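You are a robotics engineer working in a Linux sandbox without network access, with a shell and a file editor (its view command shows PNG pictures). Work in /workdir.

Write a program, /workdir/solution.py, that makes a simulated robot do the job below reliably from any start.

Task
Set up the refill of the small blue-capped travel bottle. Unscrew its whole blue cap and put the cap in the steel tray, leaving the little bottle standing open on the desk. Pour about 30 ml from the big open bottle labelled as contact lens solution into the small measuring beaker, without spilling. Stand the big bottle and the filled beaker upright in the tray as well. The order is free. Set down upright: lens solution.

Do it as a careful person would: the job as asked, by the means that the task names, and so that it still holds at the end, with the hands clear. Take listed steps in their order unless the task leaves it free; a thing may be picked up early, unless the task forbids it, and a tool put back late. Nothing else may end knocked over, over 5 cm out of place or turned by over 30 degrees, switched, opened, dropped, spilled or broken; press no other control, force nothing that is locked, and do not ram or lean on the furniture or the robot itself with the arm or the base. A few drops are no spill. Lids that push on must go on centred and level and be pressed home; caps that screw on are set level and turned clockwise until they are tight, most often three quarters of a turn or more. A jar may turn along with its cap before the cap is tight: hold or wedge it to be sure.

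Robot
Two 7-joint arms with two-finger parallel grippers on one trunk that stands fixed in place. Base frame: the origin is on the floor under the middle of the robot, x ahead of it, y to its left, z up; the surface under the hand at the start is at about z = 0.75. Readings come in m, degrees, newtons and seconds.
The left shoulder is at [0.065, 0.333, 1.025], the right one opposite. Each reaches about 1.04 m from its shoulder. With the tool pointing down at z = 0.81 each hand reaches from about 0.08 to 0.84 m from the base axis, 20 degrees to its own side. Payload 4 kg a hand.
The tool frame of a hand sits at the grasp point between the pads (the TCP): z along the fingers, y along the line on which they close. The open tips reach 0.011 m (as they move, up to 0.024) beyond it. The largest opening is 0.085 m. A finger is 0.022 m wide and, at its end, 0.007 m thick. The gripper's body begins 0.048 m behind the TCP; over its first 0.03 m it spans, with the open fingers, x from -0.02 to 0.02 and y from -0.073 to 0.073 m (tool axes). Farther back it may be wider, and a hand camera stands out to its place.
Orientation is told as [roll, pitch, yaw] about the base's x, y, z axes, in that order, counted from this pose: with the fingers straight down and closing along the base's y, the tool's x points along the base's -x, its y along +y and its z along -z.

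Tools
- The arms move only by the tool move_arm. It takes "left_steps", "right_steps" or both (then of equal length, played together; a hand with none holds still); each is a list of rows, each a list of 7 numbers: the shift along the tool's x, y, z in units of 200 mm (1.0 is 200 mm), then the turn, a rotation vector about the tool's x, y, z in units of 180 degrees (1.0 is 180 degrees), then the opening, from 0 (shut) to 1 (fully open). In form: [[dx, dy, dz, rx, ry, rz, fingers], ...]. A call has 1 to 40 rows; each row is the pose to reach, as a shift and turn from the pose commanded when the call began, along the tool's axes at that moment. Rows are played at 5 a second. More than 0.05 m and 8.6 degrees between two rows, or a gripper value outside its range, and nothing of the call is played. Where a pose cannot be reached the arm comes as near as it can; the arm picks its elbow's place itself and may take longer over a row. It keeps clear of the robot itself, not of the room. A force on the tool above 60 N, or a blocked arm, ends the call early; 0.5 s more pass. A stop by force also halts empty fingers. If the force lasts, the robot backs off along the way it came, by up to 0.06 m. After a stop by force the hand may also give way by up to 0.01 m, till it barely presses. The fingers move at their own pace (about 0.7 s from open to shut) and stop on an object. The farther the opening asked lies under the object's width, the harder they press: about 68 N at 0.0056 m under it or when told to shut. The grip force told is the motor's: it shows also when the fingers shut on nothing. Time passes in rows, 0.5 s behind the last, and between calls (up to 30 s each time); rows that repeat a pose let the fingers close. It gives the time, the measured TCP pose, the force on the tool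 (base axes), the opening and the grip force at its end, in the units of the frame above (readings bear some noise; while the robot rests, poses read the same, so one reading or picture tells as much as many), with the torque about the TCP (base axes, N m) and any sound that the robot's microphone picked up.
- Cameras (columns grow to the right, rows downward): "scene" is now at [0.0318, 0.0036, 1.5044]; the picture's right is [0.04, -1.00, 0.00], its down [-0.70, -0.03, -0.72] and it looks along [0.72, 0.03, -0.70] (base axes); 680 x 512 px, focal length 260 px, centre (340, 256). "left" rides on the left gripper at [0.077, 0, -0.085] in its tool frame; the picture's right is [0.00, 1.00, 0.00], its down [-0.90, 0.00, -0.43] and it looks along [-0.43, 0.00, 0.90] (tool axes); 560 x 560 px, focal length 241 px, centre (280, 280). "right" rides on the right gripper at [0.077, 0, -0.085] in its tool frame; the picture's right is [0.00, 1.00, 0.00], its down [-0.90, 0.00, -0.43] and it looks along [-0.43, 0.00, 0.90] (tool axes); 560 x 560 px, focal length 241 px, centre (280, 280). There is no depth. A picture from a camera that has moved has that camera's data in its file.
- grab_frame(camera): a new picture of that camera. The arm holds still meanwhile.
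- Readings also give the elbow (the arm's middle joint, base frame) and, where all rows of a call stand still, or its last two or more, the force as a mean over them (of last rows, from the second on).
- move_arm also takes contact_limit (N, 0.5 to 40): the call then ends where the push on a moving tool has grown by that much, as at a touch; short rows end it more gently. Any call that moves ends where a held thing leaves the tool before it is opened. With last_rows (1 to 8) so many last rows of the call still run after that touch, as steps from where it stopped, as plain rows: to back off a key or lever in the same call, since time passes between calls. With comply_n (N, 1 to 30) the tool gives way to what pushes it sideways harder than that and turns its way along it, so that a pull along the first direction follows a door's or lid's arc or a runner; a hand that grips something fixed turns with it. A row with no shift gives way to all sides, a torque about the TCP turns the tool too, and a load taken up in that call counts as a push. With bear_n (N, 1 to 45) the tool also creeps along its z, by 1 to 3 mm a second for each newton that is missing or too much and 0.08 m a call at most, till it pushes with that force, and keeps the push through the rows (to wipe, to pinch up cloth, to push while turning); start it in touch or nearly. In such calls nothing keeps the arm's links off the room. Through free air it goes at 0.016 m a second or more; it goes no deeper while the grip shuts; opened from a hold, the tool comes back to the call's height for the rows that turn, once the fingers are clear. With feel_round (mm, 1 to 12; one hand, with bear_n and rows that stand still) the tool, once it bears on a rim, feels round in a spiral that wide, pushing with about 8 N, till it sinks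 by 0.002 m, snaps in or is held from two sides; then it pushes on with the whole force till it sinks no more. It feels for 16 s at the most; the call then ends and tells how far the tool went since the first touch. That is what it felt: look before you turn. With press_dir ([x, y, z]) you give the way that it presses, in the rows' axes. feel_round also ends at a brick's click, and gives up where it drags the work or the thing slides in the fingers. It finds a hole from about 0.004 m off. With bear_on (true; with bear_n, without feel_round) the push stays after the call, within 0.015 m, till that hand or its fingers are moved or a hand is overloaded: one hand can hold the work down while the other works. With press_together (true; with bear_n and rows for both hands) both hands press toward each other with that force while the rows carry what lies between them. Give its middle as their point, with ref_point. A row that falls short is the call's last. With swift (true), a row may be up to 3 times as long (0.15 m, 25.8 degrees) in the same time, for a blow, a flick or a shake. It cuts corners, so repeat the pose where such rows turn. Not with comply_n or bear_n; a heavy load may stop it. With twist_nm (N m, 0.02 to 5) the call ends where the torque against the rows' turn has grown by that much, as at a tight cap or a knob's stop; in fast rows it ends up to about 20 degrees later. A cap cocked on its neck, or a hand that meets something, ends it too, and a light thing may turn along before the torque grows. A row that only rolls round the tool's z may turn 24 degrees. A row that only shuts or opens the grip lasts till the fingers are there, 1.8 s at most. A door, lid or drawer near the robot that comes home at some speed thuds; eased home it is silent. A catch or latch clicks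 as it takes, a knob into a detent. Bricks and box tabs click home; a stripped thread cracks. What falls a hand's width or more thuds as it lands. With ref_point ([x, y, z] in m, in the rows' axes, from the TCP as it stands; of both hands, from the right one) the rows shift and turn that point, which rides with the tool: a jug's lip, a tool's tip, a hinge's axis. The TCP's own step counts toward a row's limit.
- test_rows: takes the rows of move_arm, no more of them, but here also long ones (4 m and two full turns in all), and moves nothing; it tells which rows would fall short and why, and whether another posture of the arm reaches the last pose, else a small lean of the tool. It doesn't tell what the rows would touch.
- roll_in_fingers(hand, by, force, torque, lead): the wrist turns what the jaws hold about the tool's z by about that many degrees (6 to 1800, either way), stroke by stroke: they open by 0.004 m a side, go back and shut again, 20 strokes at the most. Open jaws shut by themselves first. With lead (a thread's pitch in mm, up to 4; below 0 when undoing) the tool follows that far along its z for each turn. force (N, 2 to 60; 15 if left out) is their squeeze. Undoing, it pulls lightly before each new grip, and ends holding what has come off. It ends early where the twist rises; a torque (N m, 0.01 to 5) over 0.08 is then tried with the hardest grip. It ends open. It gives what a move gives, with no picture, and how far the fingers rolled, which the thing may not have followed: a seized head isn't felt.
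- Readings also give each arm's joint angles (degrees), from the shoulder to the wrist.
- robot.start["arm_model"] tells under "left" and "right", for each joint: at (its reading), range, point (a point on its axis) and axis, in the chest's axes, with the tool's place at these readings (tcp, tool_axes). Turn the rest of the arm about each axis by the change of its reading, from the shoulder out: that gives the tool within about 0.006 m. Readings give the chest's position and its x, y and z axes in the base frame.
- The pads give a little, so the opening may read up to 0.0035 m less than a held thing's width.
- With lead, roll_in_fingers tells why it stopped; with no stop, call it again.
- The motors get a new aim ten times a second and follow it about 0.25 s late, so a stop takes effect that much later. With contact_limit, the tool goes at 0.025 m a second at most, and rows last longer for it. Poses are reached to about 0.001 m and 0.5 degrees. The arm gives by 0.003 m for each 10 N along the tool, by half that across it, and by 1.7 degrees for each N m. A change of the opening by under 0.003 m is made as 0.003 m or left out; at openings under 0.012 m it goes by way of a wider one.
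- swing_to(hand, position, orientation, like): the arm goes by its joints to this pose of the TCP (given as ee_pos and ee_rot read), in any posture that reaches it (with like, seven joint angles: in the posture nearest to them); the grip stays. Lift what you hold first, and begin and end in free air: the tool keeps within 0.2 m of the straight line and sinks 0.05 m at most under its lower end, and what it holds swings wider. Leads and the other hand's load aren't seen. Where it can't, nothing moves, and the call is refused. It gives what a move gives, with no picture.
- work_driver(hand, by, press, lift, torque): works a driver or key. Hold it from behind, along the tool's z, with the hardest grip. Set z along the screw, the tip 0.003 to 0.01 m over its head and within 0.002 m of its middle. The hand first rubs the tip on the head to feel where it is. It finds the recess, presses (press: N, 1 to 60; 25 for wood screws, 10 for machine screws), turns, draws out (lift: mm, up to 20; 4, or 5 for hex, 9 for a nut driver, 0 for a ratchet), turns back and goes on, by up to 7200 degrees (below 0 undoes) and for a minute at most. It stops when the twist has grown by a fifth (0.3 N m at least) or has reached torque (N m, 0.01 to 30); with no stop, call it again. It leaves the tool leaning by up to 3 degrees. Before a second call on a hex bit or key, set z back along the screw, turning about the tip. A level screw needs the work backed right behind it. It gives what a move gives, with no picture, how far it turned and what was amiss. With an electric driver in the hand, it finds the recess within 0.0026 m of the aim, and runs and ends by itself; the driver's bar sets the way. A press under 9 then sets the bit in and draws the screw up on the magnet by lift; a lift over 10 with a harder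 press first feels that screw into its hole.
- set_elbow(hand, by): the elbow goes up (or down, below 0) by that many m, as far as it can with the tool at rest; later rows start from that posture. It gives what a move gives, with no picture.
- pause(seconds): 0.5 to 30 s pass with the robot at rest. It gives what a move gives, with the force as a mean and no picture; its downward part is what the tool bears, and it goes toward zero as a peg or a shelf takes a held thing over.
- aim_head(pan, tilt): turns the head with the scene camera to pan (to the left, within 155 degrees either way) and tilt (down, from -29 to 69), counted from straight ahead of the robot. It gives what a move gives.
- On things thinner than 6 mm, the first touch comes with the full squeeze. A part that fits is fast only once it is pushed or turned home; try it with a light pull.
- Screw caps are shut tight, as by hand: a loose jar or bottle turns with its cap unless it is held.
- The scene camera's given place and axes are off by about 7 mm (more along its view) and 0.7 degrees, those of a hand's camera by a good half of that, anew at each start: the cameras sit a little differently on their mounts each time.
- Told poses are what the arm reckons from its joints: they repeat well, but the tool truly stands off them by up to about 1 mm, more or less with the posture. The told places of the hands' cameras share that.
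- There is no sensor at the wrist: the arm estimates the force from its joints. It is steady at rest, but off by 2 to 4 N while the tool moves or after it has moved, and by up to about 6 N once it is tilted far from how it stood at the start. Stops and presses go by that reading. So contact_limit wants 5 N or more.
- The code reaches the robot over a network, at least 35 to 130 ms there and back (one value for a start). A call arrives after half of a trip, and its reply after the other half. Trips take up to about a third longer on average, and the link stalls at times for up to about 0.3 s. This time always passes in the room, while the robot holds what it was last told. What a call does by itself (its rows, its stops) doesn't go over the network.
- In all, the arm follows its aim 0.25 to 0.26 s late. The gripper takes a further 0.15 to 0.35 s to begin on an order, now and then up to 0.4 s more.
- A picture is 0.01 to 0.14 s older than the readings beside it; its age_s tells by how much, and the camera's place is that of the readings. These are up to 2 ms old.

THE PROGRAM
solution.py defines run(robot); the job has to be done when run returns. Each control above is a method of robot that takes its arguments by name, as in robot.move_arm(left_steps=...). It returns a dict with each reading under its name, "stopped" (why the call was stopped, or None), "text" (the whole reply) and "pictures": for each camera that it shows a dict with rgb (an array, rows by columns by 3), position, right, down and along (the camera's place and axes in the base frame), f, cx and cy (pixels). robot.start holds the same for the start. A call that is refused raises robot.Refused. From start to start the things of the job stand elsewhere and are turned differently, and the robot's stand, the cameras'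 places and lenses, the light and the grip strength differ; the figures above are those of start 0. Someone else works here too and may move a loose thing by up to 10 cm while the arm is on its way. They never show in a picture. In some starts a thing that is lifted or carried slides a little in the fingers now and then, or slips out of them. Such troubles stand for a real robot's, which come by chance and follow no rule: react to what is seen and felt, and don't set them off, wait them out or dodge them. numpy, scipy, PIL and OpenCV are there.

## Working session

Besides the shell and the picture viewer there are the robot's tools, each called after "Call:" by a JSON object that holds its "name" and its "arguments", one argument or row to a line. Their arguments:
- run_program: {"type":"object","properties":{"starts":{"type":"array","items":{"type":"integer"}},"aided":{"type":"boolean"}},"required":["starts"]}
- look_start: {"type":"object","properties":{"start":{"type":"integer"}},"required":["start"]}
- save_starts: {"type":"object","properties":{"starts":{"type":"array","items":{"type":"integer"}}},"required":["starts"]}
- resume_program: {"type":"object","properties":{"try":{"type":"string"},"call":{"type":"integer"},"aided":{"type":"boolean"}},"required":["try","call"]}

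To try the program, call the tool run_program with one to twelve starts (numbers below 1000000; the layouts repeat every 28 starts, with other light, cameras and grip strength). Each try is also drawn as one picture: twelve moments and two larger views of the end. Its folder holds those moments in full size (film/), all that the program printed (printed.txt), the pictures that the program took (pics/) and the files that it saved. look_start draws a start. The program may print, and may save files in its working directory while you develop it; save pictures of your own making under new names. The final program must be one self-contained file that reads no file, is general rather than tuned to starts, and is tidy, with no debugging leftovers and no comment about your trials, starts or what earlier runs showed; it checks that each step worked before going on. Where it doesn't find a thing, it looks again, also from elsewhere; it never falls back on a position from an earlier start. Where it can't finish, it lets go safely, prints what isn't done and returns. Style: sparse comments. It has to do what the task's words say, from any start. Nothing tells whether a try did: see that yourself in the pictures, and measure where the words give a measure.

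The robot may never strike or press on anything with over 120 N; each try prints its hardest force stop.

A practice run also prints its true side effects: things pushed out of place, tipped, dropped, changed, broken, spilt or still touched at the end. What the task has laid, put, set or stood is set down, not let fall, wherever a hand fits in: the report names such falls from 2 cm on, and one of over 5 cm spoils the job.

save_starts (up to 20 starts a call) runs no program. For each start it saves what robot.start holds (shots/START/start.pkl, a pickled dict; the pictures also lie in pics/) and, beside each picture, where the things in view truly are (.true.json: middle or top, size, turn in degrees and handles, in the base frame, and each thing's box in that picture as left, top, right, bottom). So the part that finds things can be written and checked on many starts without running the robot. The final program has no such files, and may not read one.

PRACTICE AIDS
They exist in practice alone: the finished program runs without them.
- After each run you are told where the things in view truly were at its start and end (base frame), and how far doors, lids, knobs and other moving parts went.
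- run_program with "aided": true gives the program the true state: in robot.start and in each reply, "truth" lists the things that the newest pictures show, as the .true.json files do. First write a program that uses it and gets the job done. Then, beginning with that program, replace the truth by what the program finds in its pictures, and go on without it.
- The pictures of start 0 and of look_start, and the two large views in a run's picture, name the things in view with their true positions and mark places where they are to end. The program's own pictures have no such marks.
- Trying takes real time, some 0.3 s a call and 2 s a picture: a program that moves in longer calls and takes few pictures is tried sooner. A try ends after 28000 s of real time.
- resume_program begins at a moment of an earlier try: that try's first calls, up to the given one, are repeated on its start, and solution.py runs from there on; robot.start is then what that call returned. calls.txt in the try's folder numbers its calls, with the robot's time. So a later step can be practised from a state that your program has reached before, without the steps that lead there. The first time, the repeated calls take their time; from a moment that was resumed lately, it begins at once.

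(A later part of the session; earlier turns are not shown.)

```bash
cd /workdir && cat src/d_job.py && cat dev/b_aided.py dev/data.py
```

```text
class Job(Planner):
    def __init__(self, robot):
        super().__init__(robot)
        self.cap_is_off, self.poured = False, 0.0

    def rest(self, *hands):
        for hand in hands or (self.right, self.left):
            hand.reach(REST, self.room(hand))
            if hand.opening < FULL_GAP - 0.002:
                hand.fingers(FULL_GAP)

    def withdraw(self, hand, back=0.07):
        hand.move([backed(hand.pose, back)], stride=0.02)
        hand.move([raised(hand.pose)])

    def take(self, route):
        """Goes in with two close looks on the way, and grips; returns the pose of the grip."""
        hand, kind = route.hand, route.kind
        opening, width = GRIPS[route.grip][2:]
        planned = self.things[kind].foot
        hand.fingers(opening)
        hand.swing(route.joints[0])
        grasp = route.poses[3]
        for back in (0.12, 0.06):
            hand.go([backed(grasp, back)])
            if not self.scene.look(kind, hand.name) or np.linalg.norm(self.things[kind].foot - planned) > 0.015:
                self.withdraw(hand, 0.12 - back)
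                raise Trouble(f"the {kind} is not where it was")
            grasp = grip_pose(route.grip, self.things[kind].foot, route.az, route.dip)
        hand.go([backed(grasp, 0.05), grasp], stride=0.005, contact_limit=8)
        hand.fingers(0.0 if route.grip != "beaker" else width - 0.007)
        note("grip", route.grip, hand.gap, self.readings[hand.name + "_finger_force"], self.readings[hand.name + "_wrist_force"])
        if abs(hand.gap - width) > 0.005:
            raise Trouble(f"the {kind} is not between the fingers")
        hand.held, hand.release, hand.trail = in_tool(self.things[kind].balls(), grasp), opening, [grasp]
        self.scene.held(kind, hand, "gripped")
        return grasp

    def set_down(self, hand, pose):
        for _ in range(3):
            stopped = hand.move([backed(pose, up=0.008)], stride=0.005, contact_limit=8) or \
                hand.move([backed(pose, up=-0.008)], stride=0.002, contact_limit=8)
            note("down", stopped and stopped[:60], (hand.pose[0] - pose[0]).round(4), self.readings[hand.name + "_wrist_force"], hand.gap)
            if hand.pose[0][2] < pose[0][2] + 0.018:
                break
        hand.fingers(hand.release)
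        hand.held = None

    def put_back(self, hand):
        grasp, *way = hand.trail
        if way:
            hand.go(way[::-1], stride=0.015, twist=4)
        self.scene.held(self.kind, hand, "back")
        self.set_down(hand, grasp)
        hand.go([backed(grasp, 0.06)], stride=0.015)
        self.scene.look(self.kind, hand.name)
        hand.go([backed(grasp, 0.12), raised(backed(grasp, 0.12))])

    def put(self, route):
        hand, kind = route.hand, route.kind
        grasp = self.take(route)
        thing = self.things[kind]
        hand.go([raised(grasp, route.poses[4][0][2])], stride=0.012)
        self.scene.held(kind, hand, "lifted")
        hand.go(route.poses[5:6], stride=0.02, twist=5)
        self.scene.held(kind, hand, "carried")
        self.set_down(hand, route.poses[6])
        self.things[kind] = Thing(kind, route.goal, thing.yaw + route.spin)
        hand.go(route.poses[7:8], stride=0.02)
        self.scene.look(kind, hand.name)
        hand.go(route.poses[8:])

    def cap_comes_away(self, pose):
        """Pulls lightly: a cap that is still on its thread draws the other hand along."""
        before, f0 = self.left.pose[0], np.array(self.readings["left_wrist_force"])
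        r0 = self.right.pose[0]
        self.right.nudge(pose, backed(pose, 0.005), rows=2, hold=1)
        drawn = (before - self.left.pose[0]) @ pose[1][:, 2]
        note("  pull", "%.1f %.1f" % (drawn * 1000, (r0 - self.right.pose[0]) @ pose[1][:, 2] * 1000), (self.readings["left_wrist_force"] - f0).round(1), self.right.gap)
        if drawn > 0.0005:
            self.right.nudge(backed(pose, 0.005), pose)
        return drawn <= 0.0005

    def unscrew(self, foot, axes):
        right, balls = self.right, self.left.balls()
        room = self.room(right, ["travel"], balls[np.linalg.norm(balls[:, :3] - self.left.pose[0], axis=1) > 0.14])
        route = right.choose([Route(unscrewing_poses(foot, axes))], [(room, 0.04, False)] * 5, self.room(right))
        if not route:
            raise Trouble("the right hand cannot get at the cap")
        note("unscrew", route.cost, route.clear)
        first, last = route.poses[2:4]
        right.fingers(0.045)
        right.swing(route.joints[0])
        right.go(route.poses[1:2])
        self.scene.grab("right", "over cap")
        right.go([first], stride=0.005, contact_limit=8)
        self.scene.held("travel", self.left, "round cap")
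        for stroke in range(15):
            right.fingers(0.0)
            if abs(right.gap - 0.024) > 0.005:
                raise Trouble("the cap is not between the fingers")
            right.nudge(first, backed(last, PITCH * STROKE / 360), rows=8)
            note("stroke", self.readings["time_s"], right.gap, ((right.pose[0] - first[0]) * 1000).round(1), self.readings["right_wrist_force"], self.readings["right_moment"], self.left.pose[0].round(4))
            if stroke >= 5 and self.cap_comes_away(last):
                self.scene.held("travel", self.left, "loose")
                if not right.move([backed(last, 0.06)], stride=0.003, contact_limit=7) and right.gap > 0.015:
                    right.held, right.release = np.array([[0.0, 0.0, 0.008, 0.015]]), 0.04
                    right.trail = [(vec(*right.pose[0][:2], DESK + 0.022), right.pose[1])]
                    self.cap_is_off = True
                    self.scene.held("travel", self.left, "off")
                    return
                note("not off", self.readings["stopped"], right.gap)
                self.scene.held("cap", self.left, "not off")
            right.fingers(0.035)
            right.go([backed(first, PITCH * min(stroke + 1, 9) * STROKE / 360)], twist=8)
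        raise Trouble("the cap does not come off")

    def lay_cap(self):
        right = self.right
        down = self.plan_cap_down()
        if not down:
            raise Trouble("there is no room for the cap in the tray")
        note("cap down", down.cost, down.clear)
        right.go(down.poses[1:3] + [backed(down.poses[3], up=0.03)], stride=0.02)
        self.scene.held("cap", right, "carried")
        self.set_down(right, down.poses[3])
        self.things["cap"] = Thing("cap", down.goal)
        right.go([backed(down.poses[3], up=0.06)], stride=0.015)
        self.scene.look("cap", "right")
        right.go(down.poses[4:])

    def uncap(self, route):
        left, station = self.left, route.station
        grasp = self.take(route)
        left.go([raised(grasp, route.poses[4][0][2])], stride=0.012)
        self.scene.held("travel", left, "lifted")
        left.go(route.poses[5:], stride=0.02, twist=5)
        self.scene.held("travel", left, "station")
        self.unscrew(station.foot, station.spin @ aim(station.az, 90))
        self.lay_cap()
        self.rest(self.right)
        self.put_back(left)

    def pour(self, route):
        left = self.left
        grasp = self.take(route)
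        at = lambda tilt: self.pouring_pose(grasp, route.toward, route.spin, tilt)
        left.go([raised(grasp, route.poses[4][0][2])], stride=0.012)
        self.scene.held("bottle", left, "lifted")
        left.go([route.poses[5], at(45), at(65), at(78)], stride=0.015, twist=3)
        self.scene.held("bottle", left, "tilted")
        self.meter(at)
        self.put_back(left)

    def meter(self, at):
        self.scene.zero_gauge()
        tilt, ml, gain = 78.0, 0.0, 0.0
        while ml + gain / 2 < 29.5 and tilt < 112:
            step = 1.5 if tilt < 84 else 0.7 if ml < 1.5 else 0.25 if gain < 1.5 else 0.0 if gain < 4 else -0.3
            self.left.nudge(at(tilt), at(tilt + step))
            tilt, before, ml = tilt + step, ml, self.scene.gauge("%.1f" % (tilt + step))
            gain = ml - before
            note("  pour", self.readings["time_s"], "%.1f %.1f" % (tilt, ml))
        self.left.nudge(at(tilt), at(tilt - 5))
        self.readings.update(self.robot.pause(seconds=1.5))
        self.poured = max(self.scene.gauge("end"), 1)
        self.left.go([at(78)], twist=3)
        self.scene.gauge("after")
        note("poured", self.poured)

    def steps_left(self):
        """(what, plan, do) for all that is not done yet, in the order preferred."""
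        steps = []
        if not self.cap_is_off:
            steps.append(("unscrew the cap", self.plan_cap, self.uncap))
        elif not self.in_tray("cap"):
            steps.append(("put the cap in the tray", self.plan_loose_cap, self.put))
        if not (self.in_tray("bottle") if self.poured else self.bottle_is_staged()):
            steps.append(("stand the big bottle in the tray", self.plan_bottle, self.put))
        if not self.in_tray("beaker"):
            steps.append(("stand the beaker in the tray", self.plan_beaker, self.put))
        if not self.poured:
            steps.append(("pour 30 ml", self.plan_pour, self.pour))
        return steps

    def next_step(self):
        """The first step that has plenty of room, else the one that has the most."""
        found = []
        for what, plan, do in self.steps_left():
            route = None if found and do == self.pour else plan()
            if route:
                found.append((route, do))
                note("  plan", what, route.hand.name, "c%.1f cl%.3f az%.0f dip%.0f" % (route.cost, route.clear, route.az, route.dip))
                if route.cost < 3.2:
                    break
        return min(found, key=lambda step: step[0].cost, default=(None, None))

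    def let_go(self):
        """Sets down what is held, by the way it came, and takes both hands clear."""
        for hand in (self.right, self.left):
            if hand.held is not None and hand.gap > 0.012:
                grasp, *way = hand.trail
                hand.move(way[::-1] + [backed(grasp, up=0.03)], stride=0.015, twist=4)
                self.set_down(hand, grasp)
            hand.held = None
            if hand.pose[0][2] < TRAVEL_HEIGHT - 0.02:
                hand.fingers(max(hand.opening, 0.06))
                self.withdraw(hand)
            self.rest(hand)

    def run(self):
        self.rest()
        self.scene.survey()
        for _ in range(7):
            route, do = self.next_step()
            if not route:
                break
            self.kind = route.kind
            note("DO", do.__name__, route.kind, self.readings["time_s"])
            try:
                do(route)
            except Trouble as trouble:
                print("Trouble:", trouble); note("Trouble:", trouble)
                self.scene.held(self.kind, route.hand, "trouble")
                self.let_go()
            self.rest()
            self.scene.survey()
        for what, _, _ in self.steps_left():
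            print("Not done:", what)


def run(robot):
    Job(robot).run()

import pickle, time
np.set_printoptions(precision=4, suppress=True, linewidth=200)
NAMES = {'lens solution bottle': 'bottle', 'measuring beaker': 'beaker', 'blue-capped travel bottle': 'travel', 'bottle cap': 'cap'}
LOG = open('log.txt', 'w')
def note(*a): print(*a, file=LOG, flush=True)

class Scene:
    def __init__(s, robot, readings):
        s.robot, s.readings, s.things, s.n = robot, readings, {}, 0
        s.limits, s.clutter, s.truth = (-0.55, 1.0), [(1.4, 0, 1.0, 0.965)], {}
        s.eat(robot.start['truth'])
    def eat(s, truth):
        s.truth.update({t['name']: t for t in truth if 'centre' in t})
        return [t['name'] for t in truth]
    def grab(s, cam, tag):
        rep = s.robot.grab_frame(camera=cam); p = dict(rep['pictures'][cam]); s.seen = s.eat(rep['truth'])
        s.readings['time_s'] = rep.get('time_s', s.readings['time_s'])
        s.pic = dict(p); p['png'] = cv2.imencode('.png', p.pop('rgb')[..., ::-1])[1]
        pickle.dump(dict(p, cam=cam, tag=tag, truth=dict(s.truth), seen=s.seen, state={k: v for k, v in s.readings.items() if k not in ('pictures', 'arm_model', 'truth', 'text')},
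                         things={k: (t.foot, t.yaw) for k, t in s.things.items()}), open('d%03d.pkl' % s.n, 'wb')); s.n += 1
    def update(s, only=None):
        for n, k in NAMES.items():
            t = s.truth.get(n)
            if not t or (only and k != only) or (k == 'cap' and t['centre'][2] > 0.79): continue
            z = TRAY_FLOOR if t['foot_top_z'][0] > 0.7515 else DESK
            if t['tilt'] > 10 and k != 'cap': print('TIPPED', t)
            s.things[k] = Thing(k, [*t['centre'][:2], z], t['yaw'])
    def survey(s):
        if s.n == 0: s.readings.update(s.robot.aim_head(pan=0, tilt=47))
        for cam in ('scene', 'left', 'right'): s.grab(cam, 'survey')
        s.update()
        t = s.truth['steel tray']; s.tray = np.array(t['centre'][:2]), wrap(t['yaw'] - 90, 180) + 90
        s.limits = (-0.55, s.tray[0][0] + 0.53); s.clutter = []
        t = s.truth.get('funnel')
        if t: s.clutter.append((*t['centre'][:2], 0.04, 0.815))
        t, h = s.truth.get('screw pump'), s.truth.get('pump head')
        if t and h:
            c, h = np.array(t['centre'][:2]), np.array(h['centre'][:2])
            s.clutter += [(*(h + (c - h) * f), 0.02 if f < 0.5 else 0.008, 0.786 if f < 0.5 else 0.77) for f in np.linspace(0, 1.8, 10)]
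    def look(s, kind, cam):
        s.grab(cam, 'look ' + kind); old = s.things[kind].foot; s.update(kind)
        d = s.things[kind].foot - old
        if np.linalg.norm(d) > 0.002: note('  moved', kind, d)
        return True
    def held(s, kind, hand, tag):
        s.grab(hand.name, 'held %s %s' % (kind, tag))
        t = s.truth.get([n for n in NAMES if NAMES[n] == kind][0])
        p, R = hand.pose
        if t: note('  held', kind, tag, ((np.array(t['centre']) - p) @ R * 1000).round(1), 'tilt', t['tilt'], 'z', t['foot_top_z'][0], hand.gap)
    def wall(s):
        d, c = s.pic, s.things['beaker'].foot
        a = np.radians(bearing(c - d['position']) + np.linspace(-45, 45, 31)); s.h = np.arange(-0.006, 0.05, 0.0005); r = 0.018 + 0.1 * s.h
        X = np.stack([c[0] + r[:, None] * np.cos(a), c[1] + r[:, None] * np.sin(a), np.broadcast_to(c[2] + s.h[:, None], (len(r), 31))], -1) - d['position']
        w = X @ d['along']
        return cv2.remap(cv2.GaussianBlur(d['rgb'].astype('f4'), (0, 0), 0.7), (d['cx'] - .5 + d['f'] * (X @ d['right']) / w).astype('f4'), (d['cy'] - .5 + d['f'] * (X @ d['down']) / w).astype('f4'), 1)
    def zero_gauge(s):
        s.grab('left', 'pour zero'); s.empty = s.wall()
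    def gauge(s, tag):
        s.grab('left', 'pour ' + tag)
        D = np.log((s.wall() + 10) / (s.empty + 10)); D -= np.median(D[s.h > 0.038], (0, 1))
        prof = np.median(np.linalg.norm(D, axis=2), 1)
        wet = np.cumsum(np.clip(prof / 0.05, 0, 2) - 1 + 1e-3); wet -= np.minimum.accumulate(wet)
        if wet.max() < 3: return 0.0
        h = max(s.h[wet.argmax()], 0.002) - 0.001
        return float(np.pi * (0.018 + 0.05 * h) ** 2 * h * 1e6) + 1
import pickle,glob,cv2,numpy as np,sys,os
def load(f):
    d=pickle.load(open(f,'rb')); d['rgb']=cv2.imdecode(d['png'],1)[...,::-1].copy(); d['file']=f; return d
def frames(run,tag='',cam=None):
    out=[]
    for f in sorted(glob.glob(f'/workdir/runs/{run}*/d[0-9]*.pkl')):
        d=pickle.load(open(f,'rb'))
        if d['tag'].startswith(tag) and cam in (None,d['cam']): d['rgb']=cv2.imdecode(d['png'],1)[...,::-1].copy(); d['file']=f; out.append(d)
    return out
def proj(p,X):
    D=np.asarray(X)-p['position']; w=D@p['along']
    return np.stack([p['cx']+p['f']*(D@p['right'])/w, p['cy']+p['f']*(D@p['down'])/w],-1)
def sheet(ims,cols,out,labels=None):
    h=max(i.shape[0] for i in ims);w=max(i.shape[1] for i in ims); rows=(len(ims)+cols-1)//cols
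    M=np.zeros((rows*h,cols*w,3),np.uint8)
    for k,i in enumerate(ims):
        i=np.ascontiguousarray(i[...,::-1]) if i.ndim==3 else cv2.cvtColor(i,cv2.COLOR_GRAY2BGR)
        if labels: cv2.putText(i,str(labels[k]),(3,12),0,0.42,(0,255,255),1)
        M[k//cols*h:k//cols*h+i.shape[0],k%cols*w:k%cols*w+i.shape[1]]=i
    cv2.imwrite(out,M)
def crop(d,X,half,size):
    "square crop round the point X, half in metres"
    u,v=proj(d,X); r=half*d['f']/((np.asarray(X)-d['position'])@d['along']); k=size/(2*r)
    M=np.array([[k,0,size/2-k*(u-.5)-.5],[0,k,size/2-k*(v-.5)-.5]])
    return cv2.warpAffine(d['rgb'],M,(size,size),flags=cv2.INTER_CUBIC)
if __name__=='__main__':
    fr=frames(sys.argv[1],sys.argv[2]); sc=float(sys.argv[4]) if len(sys.argv)>4 else 1
    if len(sys.argv)>5: fr=eval('fr['+sys.argv[5]+']')
    sheet([cv2.resize(d['rgb'],None,fx=sc,fy=sc,interpolation=cv2.INTER_AREA) for d in fr],int(sys.argv[3]),'/workdir/v/a.png',[d['file'][-8:-4]+' '+d['tag'] for d in fr])
```

```bash
cd /workdir && ls runs/011_start3 | head -30 && cut -c1-200 runs/011_start3/log.txt
```

```text
calls.txt
d000.pkl
d001.pkl
d002.pkl
d003.pkl
d004.pkl
d005.pkl
d006.pkl
d007.pkl
d008.pkl
d009.pkl
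d010.pkl
d011.pkl
d012.pkl
d013.pkl
d014.pkl
d015.pkl
d016.pkl
d017.pkl
d018.pkl
d019.pkl
d020.pkl
d021.pkl
d022.pkl
d023.pkl
d024.pkl
d025.pkl
d026.pkl
d027.pkl
d028.pkl
  plan unscrew the cap left c1.6 cl0.036 az-13 dip19
DO uncap travel 11.8
grip travel 0.0281 51.9 [-0.6, -0.2, 0.2]
  held travel gripped [ 6.8 -0.1  6.4] tilt 0 z 0.751 0.0281
  held travel lifted [ 6.4 -0.2  6.9] tilt 0 z 0.792 0.0281
  held travel station [6.6 0.5 6.1] tilt 1 z 0.761 0.0276
unscrew 0.6032367054360294 0.06861272303624376
  held travel round cap [6.7 0.4 6.1] tilt 1 z 0.76 0.0276
stroke 60.3 0.0232 [ 0.1 -0.   0.9] [-0.4, 1.9, 3.3] [-0.3, -0.15, 0.0] [0.5188 0.0201 0.7966]
stroke 67.6 0.0248 [ 0.2 -0.8  1.2] [-0.5, -0.3, 0.8] [0.06, 0.05, -0.1] [0.5188 0.0201 0.7969]
stroke 74.7 0.0228 [ 0.  -0.1  1.3] [-1.2, 1.1, -0.3] [-0.07, -0.07, 0.0] [0.5188 0.02   0.7971]
stroke 82.0 0.0232 [0.1 0.6 1.7] [0.1, 0.2, 1.2] [0.0, 0.05, -0.05] [0.5188 0.0202 0.7971]
stroke 89.2 0.0248 [ 0.3 -0.5  2.8] [4.7, 1.2, 0.1] [-0.34, 0.37, -0.02] [0.5181 0.0198 0.7974]
stroke 96.3 0.0228 [ 0.2 -0.5  4. ] [1.3, 1.0, 1.1] [-0.08, 0.0, -0.11] [0.5186 0.02   0.7969]
  pull 2.6 2.5 [-1.  -0.9  3.7] 0.0228
stroke 105.8 0.0232 [0.3 0.1 3.7] [-0.2, -0.8, 2.7] [0.26, -0.07, 0.01] [0.5188 0.0204 0.797 ]
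  pull 3.0 2.9 [0.  0.2 7.9] 0.0232
stroke 115.0 0.0248 [ 0.2 -0.7  4.1] [-1.6, 0.9, 2.1] [-0.07, -0.32, 0.06] [0.5186 0.0203 0.7966]
  pull 0.5 4.8 [0.1 0.2 0.7] 0.0248
stroke 124.3 0.0223 [-0.3 -0.1  3.9] [2.2, 0.9, 1.3] [-0.18, 0.33, -0.01] [0.5189 0.0204 0.797 ]
  pull 0.0 5.0 [0.  0.1 0. ] 0.0223
  held travel loose [6.2 0.2 5.8] tilt 0 z 0.761 0.0276
  held travel off [6.2 0.2 5.8] tilt 0 z 0.761 0.0276
cap down 0.7272504660552408 0.02300004567950964
  held cap carried [-0.7 -0.2 12.6] tilt 0 z 0.783 0.0223
down stopped in row 6 (right hand): the force on the tool changed [-0.     -0.0002  0.0029] [-0.2, 0.5, 1.8] 0.0223
  held travel back [6.6 0.5 3.8] tilt 1 z 0.792 0.0271
down None [ 0.0003 -0.0001 -0.0004] [-1.0, 1.7, 5.4] 0.0271
  moved travel [-0.002  0.     0.   ]
  plan stand the big bottle in the tray right c0.7 cl0.028 az10 dip90
DO put bottle 192.4
grip neck 0.0244 51.8 [0.7, 2.5, 4.0]
  held bottle gripped [ -0.8   0.4 102.4] tilt 0 z 0.75 0.0244
  held bottle lifted [ -0.2  -0.3 102.5] tilt 0 z 0.789 0.0244
  held bottle carried [ -0.8  -0.4 102.7] tilt 0 z 0.79 0.0244
down stopped in row 7 (right hand): the force on the tool changed [ 0.0006 -0.0001  0.0035] [-1.9, 0.0, 0.4] 0.0244
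  plan stand the beaker in the tray left c0.9 cl0.036 az-34 dip55
DO put beaker 243.9
grip beaker 0.0492 40.9 [0.4, -1.0, 1.8]
  held beaker gripped [-8.9  0.9 16. ] tilt 0 z 0.75 0.0492
  held beaker lifted [-8.7  0.7 16.1] tilt 1 z 0.79 0.0492
  held beaker carried [-8.9  0.3 16.3] tilt 1 z 0.792 0.0492
down stopped in row 7 (left hand): the force on the tool changed  [ 0.0003 -0.0006  0.0012] [-0.9, -0.7, 2.0] 0.0492
  plan pour 30 ml left c1.5 cl0.030 az-90 dip14
DO pour bottle 294.1
grip body 0.0428 50.5 [0.6, -0.2, 1.9]
  held bottle gripped [-34.5   0.4  17.4] tilt 0 z 0.754 0.0428
  held bottle lifted [-69.3   0.3  31.3] tilt 0 z 0.757 0.0428
  held bottle tilted [-66.8   0.5  37.5] tilt 75 z 0.776 0.0428
  pour 331.3 79.5 0.0
  pour 332.3 81.0 0.0
  pour 333.4 82.5 21.8
poured 1
  held bottle back [-66.7   1.3  37.4] tilt 6 z 0.755 0.0428
down stopped in row 3 (left hand): the force on the tool changed  [0.0007 0.0002 0.0393] [1.4, -1.2, 0.1] 0.0428
down stopped in row 3 (left hand): the force on the tool changed  [0.0007 0.001  0.0389] [0.9, 0.3, 0.0] 0.0428
down stopped in row 3 (left hand): the force on the tool changed  [0.0005 0.0004 0.0381] [1.3, 0.2, 0.4] 0.0428
  moved bottle [-0.001 -0.012  0.   ]
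  plan stand the big bottle in the tray right c2.1 cl0.022 az33 dip90
DO put bottle 368.2
grip neck 0.0244 51.8 [1.0, 1.9, 6.3]
  held bottle gripped [ -1.   -0.5 102.5] tilt 0 z 0.754 0.0244
  held bottle lifted [ -1.2  -0.2 102. ] tilt 0 z 0.83 0.0244
  held bottle carried [ -1.   -0.8 102.4] tilt 1 z 0.83 0.0244
down stopped in row 7 (right hand): the force on the tool changed [0.0005 0.0006 0.0039] [0.0, 2.6, 1.9] 0.0244
```

```bash
cd /workdir && cut -c1-200 runs/011_start7/log.txt | grep -v "  pour"
```

```text
  plan unscrew the cap left c2.1 cl0.026 az9 dip24
DO uncap travel 17.0
grip travel 0.0281 58.6 [3.7, 2.1, 3.3]
  held travel gripped [5.6 0.7 4. ] tilt 0 z 0.75 0.0281
  held travel lifted [6.1 0.2 4.3] tilt 0 z 0.791 0.0281
  held travel station [ 6.6 -0.   4.5] tilt 1 z 0.762 0.0281
unscrew 0.583362735195725 0.058281243047980616
  held travel round cap [ 6.5 -0.2  4.5] tilt 1 z 0.762 0.0281
stroke 70.2 0.0232 [ 0.3 -0.5  0.2] [0.6, 0.3, 0.5] [0.16, 0.03, 0.09] [0.4686 0.0005 0.7976]
stroke 77.6 0.0244 [ 0.2 -0.   1.3] [-1.1, -2.0, -1.1] [0.24, -0.25, -0.04] [0.4691 0.0009 0.7977]
stroke 85.1 0.0232 [0.5 0.2 1.3] [2.3, -0.5, 2.2] [0.11, 0.38, 0.05] [0.4686 0.0007 0.7972]
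stroke 92.7 0.0232 [ 0.2 -0.   2. ] [3.6, -0.3, 0.5] [-0.07, 0.13, 0.04] [0.4682 0.0009 0.7976]
stroke 100.4 0.0244 [ 0.6 -0.4  2.2] [3.8, 0.7, -2.1] [-0.03, 0.43, -0.16] [0.4683 0.0005 0.7979]
stroke 107.9 0.0232 [0.4 0.6 3.2] [0.2, -1.5, -0.8] [0.28, 0.06, -0.03] [0.4689 0.0008 0.7979]
  pull 2.6 2.5 [-0.3 -1.9  6.1] 0.0232
stroke 117.4 0.0232 [ 0.  -0.2  3.6] [2.3, -1.0, 1.0] [0.1, 0.01, -0.03] [0.4679 0.0007 0.7974]
  pull 2.5 2.4 [ 1.2 -0.2  4.6] 0.0232
stroke 128.4 0.0244 [ 0.8 -0.6  4.3] [0.4, -1.4, 0.9] [0.24, 0.03, 0.07] [0.4687 0.001  0.7976]
  pull -0.1 5.1 [0.  0.  0.1] 0.0244
  held travel loose [ 7.  -0.1  4.7] tilt 0 z 0.761 0.0281
  held travel off [ 6.9 -0.1  4.7] tilt 0 z 0.761 0.0281
cap down 1.516752150526212 0.016775810772207068
  held cap carried [-1.4  0.2 11.3] tilt 2 z 0.783 0.0244
down stopped in row 7 (right hand): the force on the tool changed [ 0.0001 -0.0004  0.0027] [-0.5, -1.2, -0.4] 0.0244
  held travel back [5.  0.5 2.2] tilt 0 z 0.791 0.0275
down stopped in row 9 (left hand): the force on the tool changed  [0.0002 0.0003 0.0003] [2.2, 2.2, 2.8] 0.0275
  moved travel [-0.004 -0.001  0.   ]
  plan stand the big bottle in the tray right c0.7 cl0.029 az19 dip75
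DO put bottle 194.9
grip neck 0.0249 58.7 [-0.8, -1.8, 5.0]
  held bottle gripped [-27.8  -1.4 100.7] tilt 0 z 0.75 0.0249
  held bottle lifted [-27.7  -1.4  99.9] tilt 1 z 0.787 0.0249
Trouble: the right hand did not get there (stopped in row 5 (right hand): the held thing left the tool; the commanded pose is now the measured one)
  held bottle trouble [  4.1  29.8 148.3] tilt 0 z 0.75 0.0
  plan stand the big bottle in the tray right c0.6 cl0.029 az22 dip75
DO put bottle 243.7
grip neck 0.0249 59.1 [0.6, -2.2, 5.5]
  held bottle gripped [-27.3  -1.2 100.9] tilt 0 z 0.75 0.0249
  held bottle lifted [-33.6  -1.4 119.9] tilt 0 z 0.768 0.0249
  held bottle carried [-33.9  -1.  119.4] tilt 0 z 0.767 0.0249
down stopped in row 7 (right hand): the force on the tool changed [0.0015 0.0008 0.0213] [1.1, -2.0, -0.4] 0.0249
down stopped in row 3 (right hand): the force on the tool changed [0.0008 0.0004 0.0214] [-0.1, -1.4, -0.7] 0.0249
down stopped in row 3 (right hand): the force on the tool changed [0.0008 0.0003 0.0214] [0.1, -1.7, -0.6] 0.0249
  moved bottle [ 0.    -0.    -0.003]
  plan stand the big bottle in the tray left c0.5 cl0.029 az-40 dip90
DO put bottle 296.9
grip neck 0.0249 58.9 [0.1, 1.4, 3.8]
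  held bottle gripped [ -1.4   0.5 102.6] tilt 0 z 0.75 0.0249
  held bottle lifted [ -1.7   1.2 102.4] tilt 1 z 0.788 0.0249
  held bottle carried [ -2.3   0.7 102.7] tilt 1 z 0.789 0.0249
down stopped in row 6 (left hand): the force on the tool changed  [ 0.0006 -0.0004  0.0037] [-0.4, 1.3, -2.5] 0.0249
  plan stand the beaker in the tray right c1.0 cl0.032 az42 dip70
DO put beaker 346.9
grip beaker 0.0476 29.2 [0.2, -2.2, 0.1]
  held beaker gripped [-4.5 -0.6 17.6] tilt 0 z 0.75 0.0476
  held beaker lifted [-4.2 -1.5 17. ] tilt 1 z 0.792 0.0476
  held beaker carried [-5.2 -1.1 16.5] tilt 1 z 0.792 0.0476
down stopped in row 7 (right hand): the force on the tool changed [-0.      0.0008  0.001 ] [-0.4, -0.8, 0.4] 0.0476
  plan pour 30 ml left c1.5 cl0.031 az-105 dip6
DO pour bottle 397.2
grip body 0.0429 57.7 [1.3, 2.5, 1.5]
  held bottle gripped [-37.3  -0.5  11.5] tilt 0 z 0.754 0.0429
  held bottle lifted [-36.8  -0.5  11.7] tilt 0 z 0.794 0.0429
  held bottle tilted [-39.8  -0.   13.2] tilt 76 z 0.791 0.0429
poured 32.75964033414559
  held bottle back [-40.3  -0.6  14. ] tilt 4 z 0.788 0.0429
down stopped in row 4 (left hand): the force on the tool changed  [ 0.0002 -0.0002  0.0057] [0.9, 2.3, 2.9] 0.0429
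  moved bottle [-0.003 -0.009  0.   ]
```

```bash
cd /workdir && for s in 1 4 5 10 17 22; do echo "== $s"; cut -c1-130 runs/011_start$s/log.txt | grep -v "  pour \|stroke\|  plan"; done
```

```text
== 1
DO uncap travel 10.7
grip travel 0.0281 52.1 [-1.1, -1.0, 0.5]
  held travel gripped [ 6.4 -0.6  6.5] tilt 0 z 0.75 0.0281
  held travel lifted [ 7.5 -0.2  6.8] tilt 0 z 0.792 0.0281
  held travel station [6.9 0.2 6.1] tilt 0 z 0.76 0.0281
unscrew 0.6072663022798965 0.06975087917862921
  held travel round cap [7.  0.2 6.2] tilt 0 z 0.76 0.0281
  pull 2.9 2.6 [-0.7 -0.7  4.1] 0.0228
  pull 2.6 2.8 [-0.8 -0.1  3.6] 0.0231
  pull 0.4 5.3 [-0.2 -0.4  0.8] 0.0248
  held travel loose [6.8 0.  6.6] tilt 0 z 0.761 0.0281
  held travel off [ 6.9 -0.1  6.5] tilt 0 z 0.761 0.0281
cap down 0.7273134597555109 0.02300004567950964
  held cap carried [-0.5 -1.8 12.7] tilt 1 z 0.782 0.0248
down stopped in row 7 (right hand): the force on the tool changed [-0.0002 -0.0008  0.0028] [-1.9, 0.0, -0.7] 0.0248
  held travel back [6.9 0.  6.2] tilt 0 z 0.792 0.0277
down None [ 0.0008  0.0003 -0.0004] [-3.1, 0.0, 7.6] 0.0277
  moved travel [0.002 0.    0.   ]
DO put bottle 181.2
grip neck 0.0244 51.5 [1.4, -0.3, 1.4]
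  held bottle gripped [-26.4   1.2  99.9] tilt 1 z 0.75 0.0244
  held bottle lifted [-26.2   1.7  98.8] tilt 1 z 0.789 0.0244
  held bottle carried [-25.6   0.9  99.3] tilt 1 z 0.789 0.0244
down stopped in row 6 (right hand): the force on the tool changed [0.0006 0.0002 0.0047] [-0.8, 0.8, -0.9] 0.0244
  moved bottle [ 0.002 -0.     0.   ]
DO put beaker 232.8
grip beaker 0.0475 30.0 [-1.8, -0.6, 0.4]
  held beaker gripped [-8.3  0.  16.4] tilt 1 z 0.75 0.0475
  held beaker lifted [-8.4 -0.6 16.6] tilt 1 z 0.792 0.0475
  held beaker carried [-8.   0.  16.5] tilt 1 z 0.791 0.0475
down stopped in row 7 (left hand): the force on the tool changed  [ 0.0003 -0.0004  0.0017] [1.4, -0.5, 1.5] 0.0475
DO pour bottle 280.6
grip body 0.0429 51.1 [3.5, 0.8, 1.2]
  held bottle gripped [-34.9  -0.1  17.3] tilt 0 z 0.754 0.0429
  held bottle lifted [-34.    0.3  17.5] tilt 0 z 0.794 0.0429
  held bottle tilted [-34.5   0.1  16.8] tilt 78 z 0.793 0.0429
poured 1
  held bottle back [-34.1   0.2  17.2] tilt 1 z 0.794 0.0429
down stopped in row 9 (left hand): the force on the tool changed  [ 0.     -0.0008  0.    ] [3.0, 1.2, 2.3] 0.0429
== 4
DO put bottle 15.7
grip neck 0.0249 51.8 [0.4, -0.1, 2.7]
  held bottle gripped [-25.6  -0.1  99.5] tilt 0 z 0.75 0.0249
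  held bottle lifted [-26.   -0.3  99.3] tilt 0 z 0.79 0.0249
  held bottle carried [-25.8   0.2  99.5] tilt 0 z 0.789 0.0249
down stopped in row 7 (left hand): the force on the tool changed  [-0.0003  0.0001  0.0038] [-0.8, -0.2, -0.8] 0.0249
DO put beaker 71.2
grip beaker 0.0476 30.4 [-0.2, -1.0, 0.2]
  held beaker gripped [-8.7 -0.4 15.2] tilt 0 z 0.75 0.0476
  held beaker lifted [-8.2 -0.5 15.7] tilt 1 z 0.792 0.0476
  held beaker carried [-8.2 -0.2 15. ] tilt 1 z 0.792 0.0476
down stopped in row 8 (left hand): the force on the tool changed  [0.0006 0.0003 0.0009] [-0.2, -0.2, 0.2] 0.0476
DO uncap travel 126.9
grip travel 0.0275 52.2 [-0.9, -0.4, -1.3]
  held travel gripped [6.6 0.4 6.9] tilt 0 z 0.75 0.0275
  held travel lifted [6.8 0.4 6.5] tilt 0 z 0.792 0.0275
  held travel station [6.9 0.2 7.3] tilt 35 z 0.831 0.0275
unscrew 2.56512345499788 0.012535437371212772
  held travel round cap [ 6.6 -0.2  6.7] tilt 35 z 0.83 0.0275
  pull 3.4 3.4 [ 0.4 -1.6  4.4] 0.0229
  pull 2.7 2.6 [ 0.1 -3.1  3.1] 0.0235
  pull 0.5 4.3 [ 0.5 -1.7  0.9] 0.0249
  pull 0.4 5.2 [ 0.2 -0.2  1.1] 0.0229
  held travel loose [7.1 0.4 6.5] tilt 34 z 0.831 0.0275
  held travel off [ 6.8 -0.2  7. ] tilt 34 z 0.831 0.0275
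cap down 2.8307600322611015 0.018521416783332856
  held cap carried [ 3.6 -0.2 13.9] tilt 11 z 0.779 0.0229
down stopped in row 6 (right hand): the force on the tool changed [ 0.0009 -0.0001  0.0055] [0.8, -2.5, 2.4] 0.0229
  moved cap [ 0.003 -0.001  0.   ]
  held travel back [7.2 0.6 6.8] tilt 0 z 0.793 0.0275
down None [ 0.0003 -0.0001 -0.0001] [-1.0, 0.5, 6.9] 0.0275
DO pour bottle 306.7
grip body 0.0429 50.9 [-2.9, -0.2, 0.4]
  held bottle gripped [-35.1   0.3  16.7] tilt 0 z 0.754 0.0429
  held bottle lifted [-35.1  -0.1  17.2] tilt 0 z 0.794 0.0429
  held bottle tilted [-34.7   0.5  17.2] tilt 78 z 0.793 0.0429
poured 4.104733917781559
  held bottle back [-34.9   0.9  17.2] tilt 1 z 0.792 0.0429
down stopped in row 9 (left hand): the force on the tool changed  [-0.0007  0.0001  0.0004] [-2.9, 1.1, 1.3] 0.0429
  moved bottle [-0.002  0.     0.   ]
== 5
DO uncap travel 11.5
grip travel 0.0276 57.1 [0.9, 1.8, -1.8]
  held travel gripped [6.6 0.4 5.8] tilt 0 z 0.75 0.0276
  held travel lifted [6.9 0.2 5.5] tilt 0 z 0.792 0.0276
  held travel station [6.7 1.2 5.2] tilt 0 z 0.795 0.0276
unscrew 0.5743440398096097 0.06887089779322898
  held travel round cap [6.6 1.1 5.1] tilt 0 z 0.795 0.0276
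  pull 3.2 3.0 [ 0.5 -0.4  5.8] 0.024
  pull 2.5 2.5 [ 1.2 -0.4  5.2] 0.0252
  pull 0.1 4.6 [-1.1  0.4  0.5] 0.0228
  held travel loose [6.8 1.1 5.7] tilt 0 z 0.794 0.0276
  held travel off [6.3 0.8 5.2] tilt 0 z 0.794 0.0276
cap down 0.5397683458291642 0.023002072237432003
  held cap carried [ 0.1  0.5 13.8] tilt 0 z 0.781 0.0228
down stopped in row 6 (right hand): the force on the tool changed [0.0006 0.     0.0024] [0.2, -0.2, 2.4] 0.0228
  held travel back [7.2 0.5 5.7] tilt 0 z 0.792 0.0276
down None [ 0.0007  0.0002 -0.0007] [3.0, -1.0, 7.4] 0.0276
DO put bottle 175.4
grip neck 0.0248 56.6 [1.2, -1.1, 3.6]
  held bottle gripped [-54.8   1.1  86.5] tilt 0 z 0.75 0.0248
  held bottle lifted [-54.8   1.3  86.2] tilt 1 z 0.789 0.0248
  held bottle carried [-56.2   1.2  86.6] tilt 1 z 0.788 0.0248
down stopped in row 5 (right hand): the force on the tool changed [0.0002 0.0002 0.005 ] [0.3, -1.0, 1.8] 0.0248
  moved bottle [ 0.002 -0.003  0.   ]
DO put beaker 222.4
  moved beaker [ 0.045 -0.026  0.   ]
Trouble: the beaker is not where it was
  held beaker trouble [-64.   24.7 296.1] tilt 0 z 0.75 0.0764
DO put beaker 258.2
grip beaker 0.048 32.8 [1.0, -0.6, 0.9]
  held beaker gripped [-8.5  1.2 15.8] tilt 0 z 0.75 0.048
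  held beaker lifted [-8.5  0.8 15.1] tilt 0 z 0.831 0.048
  held beaker carried [-9.3 -0.9 16.6] tilt 1 z 0.83 0.048
down stopped in row 7 (right hand): the force on the tool changed [0.0003 0.0001 0.0019] [-1.2, 0.7, 1.0] 0.048
DO pour bottle 315.6
grip body 0.0428 55.6 [4.8, 0.4, -1.0]
  held bottle gripped [-33.6   0.9  17.3] tilt 0 z 0.755 0.0428
  held bottle lifted [-34.2   0.3  17.1] tilt 1 z 0.795 0.0428
  held bottle tilted [-32.3  -0.1  17.2] tilt 78 z 0.796 0.0428
poured 27.498132373839937
  held bottle back [-32.9   0.2  17.2] tilt 1 z 0.794 0.0428
down stopped in row 9 (left hand): the force on the tool changed  [ 0.0003  0.0001 -0.0014] [3.9, 0.2, -1.5] 0.0428
== 10
DO uncap travel 10.2
grip travel 0.028 49.9 [-4.4, -0.9, 2.1]
  held travel gripped [7.3 0.5 5.4] tilt 0 z 0.751 0.028
  held travel lifted [ 7.  -0.2  5.3] tilt 0 z 0.794 0.028
  held travel station [ 8.2 -0.   5.8] tilt 0 z 0.762 0.028
unscrew 0.590786121721577 0.069180607450261
  held travel round cap [8.4 0.1 5.8] tilt 0 z 0.762 0.028
  pull 3.7 3.7 [-0.3 -0.6  4.5] 0.0227
  pull 2.9 3.2 [-1.2  0.2  3.6] 0.0232
  pull 0.5 4.6 [ 0.3 -0.1  0.4] 0.0248
  pull -0.1 4.8 [0. 0. 0.] 0.0225
  held travel loose [7.5 0.1 5.8] tilt 0 z 0.762 0.028
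  held travel off [7.4 0.  5.9] tilt 0 z 0.762 0.028
cap down 1.3857112070082207 0.02299992647022009
  held cap carried [-0.4 -0.3 12.4] tilt 1 z 0.783 0.0225
down stopped in row 7 (right hand): the force on the tool changed [0.0001 0.0001 0.0033] [-0.1, 0.9, 1.8] 0.0225
  held travel back [7.8 0.2 4.9] tilt 0 z 0.794 0.028
down None [ 0.0007 -0.0007 -0.0014] [-6.7, -1.5, 7.9] 0.028
DO put beaker 184.0
grip beaker 0.048 24.2 [-1.9, -0.1, 2.3]
  held beaker gripped [-5.2 -0.3 17.8] tilt 0 z 0.75 0.048
  held beaker lifted [-4.8 -0.5 18. ] tilt 1 z 0.791 0.048
  held beaker carried [-5.1 -0.2 18.3] tilt 0 z 0.79 0.048
down stopped in row 9 (left hand): the force on the tool changed  [ 0.0005 -0.0004  0.0015] [-2.0, -0.6, 1.4] 0.048
DO put bottle 241.3
grip neck 0.0248 49.5 [-1.1, -0.5, 1.7]
  held bottle gripped [-76.   -1.2  67.4] tilt 0 z 0.75 0.0248
  held bottle lifted [-75.2  -0.7  67.3] tilt 1 z 0.858 0.0248
  held bottle carried [-75.5  -0.6  67.5] tilt 1 z 0.858 0.0248
down stopped in row 7 (right hand): the force on the tool changed [0.     0.001  0.0023] [-1.6, 0.4, 3.2] 0.0248
DO pour bottle 293.8
grip body 0.0428 49.0 [-2.9, 1.2, 0.4]
  held bottle gripped [-34.6  -0.1  17.2] tilt 0 z 0.754 0.0428
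  held bottle lifted [-33.7  -0.   17.9] tilt 0 z 0.794 0.0428
  held bottle tilted [-33.8  -0.   17.9] tilt 78 z 0.794 0.0428
poured 1
  held bottle back [-34.7   0.2  17.9] tilt 0 z 0.794 0.0428
down stopped in row 9 (left hand): the force on the tool changed  [-0.0001 -0.0004  0.0001] [-4.8, 0.5, 0.7] 0.0428
== 17
DO uncap travel 11.6
grip travel 0.0275 51.0 [0.2, -0.9, 1.0]
  held travel gripped [ 6.2 -0.4  6.1] tilt 0 z 0.75 0.0275
  held travel lifted [ 6.1 -0.5  5.4] tilt 0 z 0.791 0.0275
  held travel station [6.1 0.2 5.8] tilt 0 z 0.76 0.0275
unscrew 0.8896699279034547 0.06968001197711246
  held travel round cap [6.4 0.3 5.6] tilt 0 z 0.761 0.0275
  pull 2.5 2.6 [-1.5  0.6  4.6] 0.0236
  pull 2.0 2.0 [-1.8 -1.2  3.9] 0.0224
  pull 0.1 4.5 [-0.4  0.3  0.3] 0.0248
  held travel loose [6.3 0.3 5.4] tilt 0 z 0.761 0.0272
  held travel off [6.3 0.3 5.5] tilt 0 z 0.761 0.0272
cap down 0.8437380331831754 0.02299992647022009
  held cap carried [-1.2 -1.7 12.8] tilt 1 z 0.782 0.0248
down stopped in row 6 (right hand): the force on the tool changed [-0.0002  0.0001  0.0029] [0.1, 0.2, 1.4] 0.0248
  moved cap [0.002 0.001 0.   ]
  held travel back [ 5.9 -0.8  5.6] tilt 0 z 0.791 0.0272
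down stopped in row 9 (left hand): the force on the tool changed  [ 0.0008  0.0005 -0.0007] [0.0, -1.4, 2.9] 0.0272
  moved travel [-0.003 -0.001  0.   ]
DO put bottle 188.1
grip neck 0.0245 50.6 [-0.7, -1.3, 4.5]
  held bottle gripped [-76.   -1.1  68.1] tilt 0 z 0.75 0.0245
  held bottle lifted [-76.1  -0.6  67.9] tilt 0 z 0.79 0.0245
  held bottle carried [-75.4  -0.9  67.5] tilt 1 z 0.79 0.0245
down stopped in row 6 (left hand): the force on the tool changed  [-0.0004 -0.0001  0.0033] [-1.3, -0.8, 2.3] 0.0245
DO put beaker 238.2
grip beaker 0.0476 25.0 [-0.3, -1.3, 0.9]
  held beaker gripped [-8.5  0.1 16.6] tilt 0 z 0.75 0.0476
  held beaker lifted [-7.6 -0.2 16.9] tilt 0 z 0.791 0.0476
  held beaker carried [-6.4 -0.5 14.4] tilt 3 z 0.793 0.0476
down stopped in row 9 (left hand): the force on the tool changed  [ 0.0004  0.0003 -0.0008] [0.2, 0.3, 2.7] 0.0476
DO pour bottle 283.0
grip body 0.0428 50.7 [-1.2, 0.2, 3.2]
  held bottle gripped [-34.5  -0.1  16.8] tilt 0 z 0.754 0.0428
  held bottle lifted [-34.2   0.7  16.4] tilt 0 z 0.794 0.0428
  held bottle tilted [-33.2  -0.1  16.4] tilt 78 z 0.801 0.0428
poured 10.624653939372413
  held bottle back [-37.4   0.3  16.5] tilt 1 z 0.792 0.0428
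down stopped in row 7 (left hand): the force on the tool changed  [-0.0006 -0.0004  0.0032] [-1.2, 0.6, 2.6] 0.0428
== 22
DO uncap travel 16.3
grip travel 0.0279 49.9 [-1.5, -0.8, -3.5]
  held travel gripped [ 6.9 -3.6  5.9] tilt 0 z 0.75 0.0279
  held travel lifted [ 6.6 -3.3  5.6] tilt 1 z 0.792 0.0279
  held travel station [ 7.5 -1.2  5.2] tilt 0 z 0.762 0.0279
unscrew 0.5682305220526802 0.04187626391649246
  held travel round cap [ 7.7 -1.5  5.2] tilt 0 z 0.762 0.0279
  pull 2.7 2.3 [0.9 0.8 4.5] 0.0228
  pull 2.4 2.4 [-1.2  0.6  3.5] 0.0252
  pull 1.1 4.1 [0.4 0.6 0.8] 0.0241
  pull 0.9 4.2 [-0.3  0.   1.4] 0.0228
  pull 1.2 4.3 [0.5 0.5 2. ] 0.0245
  pull 0.9 4.1 [-1.3 -0.1  2.6] 0.0231
  pull 0.5 4.1 [-0.2  0.3  1.4] 0.0235
  held travel loose [ 7.8 -0.8  4.7] tilt 0 z 0.762 0.0275
  held travel off [ 8.  -1.5  5.4] tilt 0 z 0.762 0.0275
cap down 1.304961243765545 0.01843610972826842
  held cap carried [-2.3  0.1 12.3] tilt 1 z 0.782 0.0235
down stopped in row 6 (right hand): the force on the tool changed [-0.0001  0.0005  0.003 ] [-0.6, -0.4, -0.6] 0.0235
  moved cap [0.002 0.002 0.   ]
  held travel back [ 6.8 -2.5  5.6] tilt 0 z 0.792 0.0275
down stopped in row 8 (left hand): the force on the tool changed  [ 0.0008 -0.0003 -0.0002] [-2.1, -1.0, -1.6] 0.0275
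  moved travel [0.002 0.002 0.   ]
DO put bottle 215.9
grip neck 0.0248 49.7 [1.1, 1.1, 1.9]
  held bottle gripped [-56.2  -0.3  88.2] tilt 0 z 0.75 0.0248
  held bottle lifted [-56.1  -0.6  87.8] tilt 0 z 0.824 0.0248
  held bottle carried [-55.8  -0.3  88.3] tilt 1 z 0.825 0.0248
down stopped in row 4 (right hand): the force on the tool changed [0.0004 0.0004 0.0054] [1.7, 0.1, 0.0] 0.0248
DO put beaker 275.4
grip beaker 0.0493 29.7 [-2.7, -0.7, -0.6]
  held beaker gripped [-4.1 -1.7 18.3] tilt 0 z 0.75 0.0493
  held beaker lifted [-3.8 -0.9 18.5] tilt 1 z 0.792 0.0493
  held beaker carried [-3.4 -0.9 18.1] tilt 1 z 0.791 0.0493
down stopped in row 8 (left hand): the force on the tool changed  [-0.0001 -0.001   0.0022] [-1.5, 0.8, -0.9] 0.0493
DO pour bottle 324.6
grip body 0.0428 49.2 [0.6, 2.0, -5.3]
  held bottle gripped [-34.8  -0.6  16.6] tilt 0 z 0.754 0.0428
  held bottle lifted [-35.2  -0.5  16.9] tilt 0 z 0.794 0.0428
  held bottle tilted [-34.7   1.3  17.3] tilt 77 z 0.793 0.0428
poured 1
  held bottle back [-35.  -1.  17.] tilt 0 z 0.794 0.0428
down stopped in row 8 (left hand): the force on the tool changed  [-0.0004  0.0001 -0.0001] [0.8, 0.6, -3.8] 0.0428
```

```bash
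cd /workdir && for d in runs/009_start0 runs/010_* runs/011_*; do echo "== $d"; grep "  pour \|poured" $d/log.txt | awk '{ if ($1=="pour") printf "%s:%s ", $3, $4; else print $0}'; done; ls runs/011_start3 | tail -8
```

```text
== runs/009_start0
poured 86.5 92.76248725790012
== runs/010_start11
== runs/010_start14
== runs/010_start2
== runs/010_start3
== runs/011_start1
79.5:0.0 81.0:0.0 82.5:0.0 84.0:2.0 84.0:2.0 84.2:2.0 84.5:2.0 84.8:2.0 85.0:2.0 85.2:2.0 85.5:2.0 85.8:2.0 86.0:2.0 86.2:57.4 poured 1
== runs/011_start10
79.5:0.0 81.0:0.0 82.5:0.0 84.0:0.0 84.7:2.0 84.7:2.0 85.0:2.0 85.2:2.0 85.5:2.0 85.7:2.0 86.0:2.0 86.2:2.0 86.5:2.0 86.7:2.0 87.0:53.5 poured 1
== runs/011_start17
79.5:0.0 81.0:2.0 82.5:2.0 84.0:11.2 83.7:11.2 85.2:16.4 84.9:15.8 85.2:15.8 85.4:54.3 poured 10.624653939372413
== runs/011_start22
79.5:0.0 81.0:0.0 82.5:4.1 84.0:64.6 poured 1
== runs/011_start3
79.5:0.0 81.0:0.0 82.5:21.8 poured 1
== runs/011_start4
79.5:0.0 81.0:0.0 82.5:2.0 84.0:2.0 84.2:2.0 84.5:2.0 84.8:2.0 85.0:2.0 85.2:2.0 85.5:2.0 85.8:2.0 86.0:2.0 86.2:2.0 86.5:2.0 86.8:2.0 87.0:2.0 87.2:2.0 87.5:2.0 87.8:2.0 88.0:2.0 88.2:2.0 88.5:2.0 88.8:2.0 89.0:2.0 89.2:2.0 89.5:2.0 89.8:2.0 90.0:2.0 90.2:2.0 90.5:2.0 90.8:2.0 91.0:2.0 91.2:2.0 91.5:2.0 91.8:2.0 92.0:62.1 poured 4.104733917781559
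== runs/011_start5
79.5:0.0 81.0:0.0 82.5:0.0 84.0:0.0 84.7:0.0 85.4:0.0 86.1:0.0 86.8:0.0 87.5:2.0 87.5:2.0 87.8:2.0 88.0:2.0 88.3:2.0 88.5:2.0 88.8:2.0 89.0:4.6 89.0:4.6 89.3:3.6 89.5:4.1 89.8:5.7 89.8:5.2 90.0:5.2 90.3:6.2 90.5:5.7 90.8:5.7 91.0:6.8 91.3:6.8 91.5:8.4 91.5:7.3 91.8:9.0 91.8:8.4 92.0:15.2 91.7:10.6 92.0:10.6 92.2:10.1 92.5:14.0 92.5:14.0 92.7:20.6 92.4:22.4 92.4:20.0 92.7:18.2 92.9:20.0 92.9:20.6 93.2:18.8 93.4:24.3 93.1:26.2 93.1:25.6 93.4:25.6 93.6:26.2 93.9:29.4 poured 27.498132373839937
== runs/011_start7
79.5:0.0 81.0:0.0 82.5:2.0 84.0:2.0 84.2:2.0 84.5:3.6 84.5:3.1 84.8:13.5 84.5:13.5 84.7:13.5 85.0:13.5 85.2:13.5 85.5:13.5 85.7:13.5 86.0:13.5 86.2:13.5 86.5:13.5 86.7:13.5 87.0:13.5 87.2:14.0 87.5:14.0 87.7:15.8 87.7:15.8 88.0:15.8 88.2:16.4 88.5:15.8 88.7:16.4 89.0:15.8 89.2:15.8 89.5:17.0 89.7:17.6 90.0:17.0 90.2:17.6 90.5:17.0 90.7:17.0 91.0:17.0 91.2:17.6 91.5:17.6 91.7:17.6 92.0:17.6 92.2:18.2 92.5:18.2 92.7:18.2 93.0:19.4 93.2:18.8 93.5:18.2 93.7:20.6 93.7:20.6 94.0:23.1 94.0:21.2 94.2:23.7 94.2:24.9 94.5:26.9 94.5:30.1 poured 32.75964033414559
d060.pkl
d061.pkl
film
film.png
log.txt
pics
printed.txt
solution.py
```

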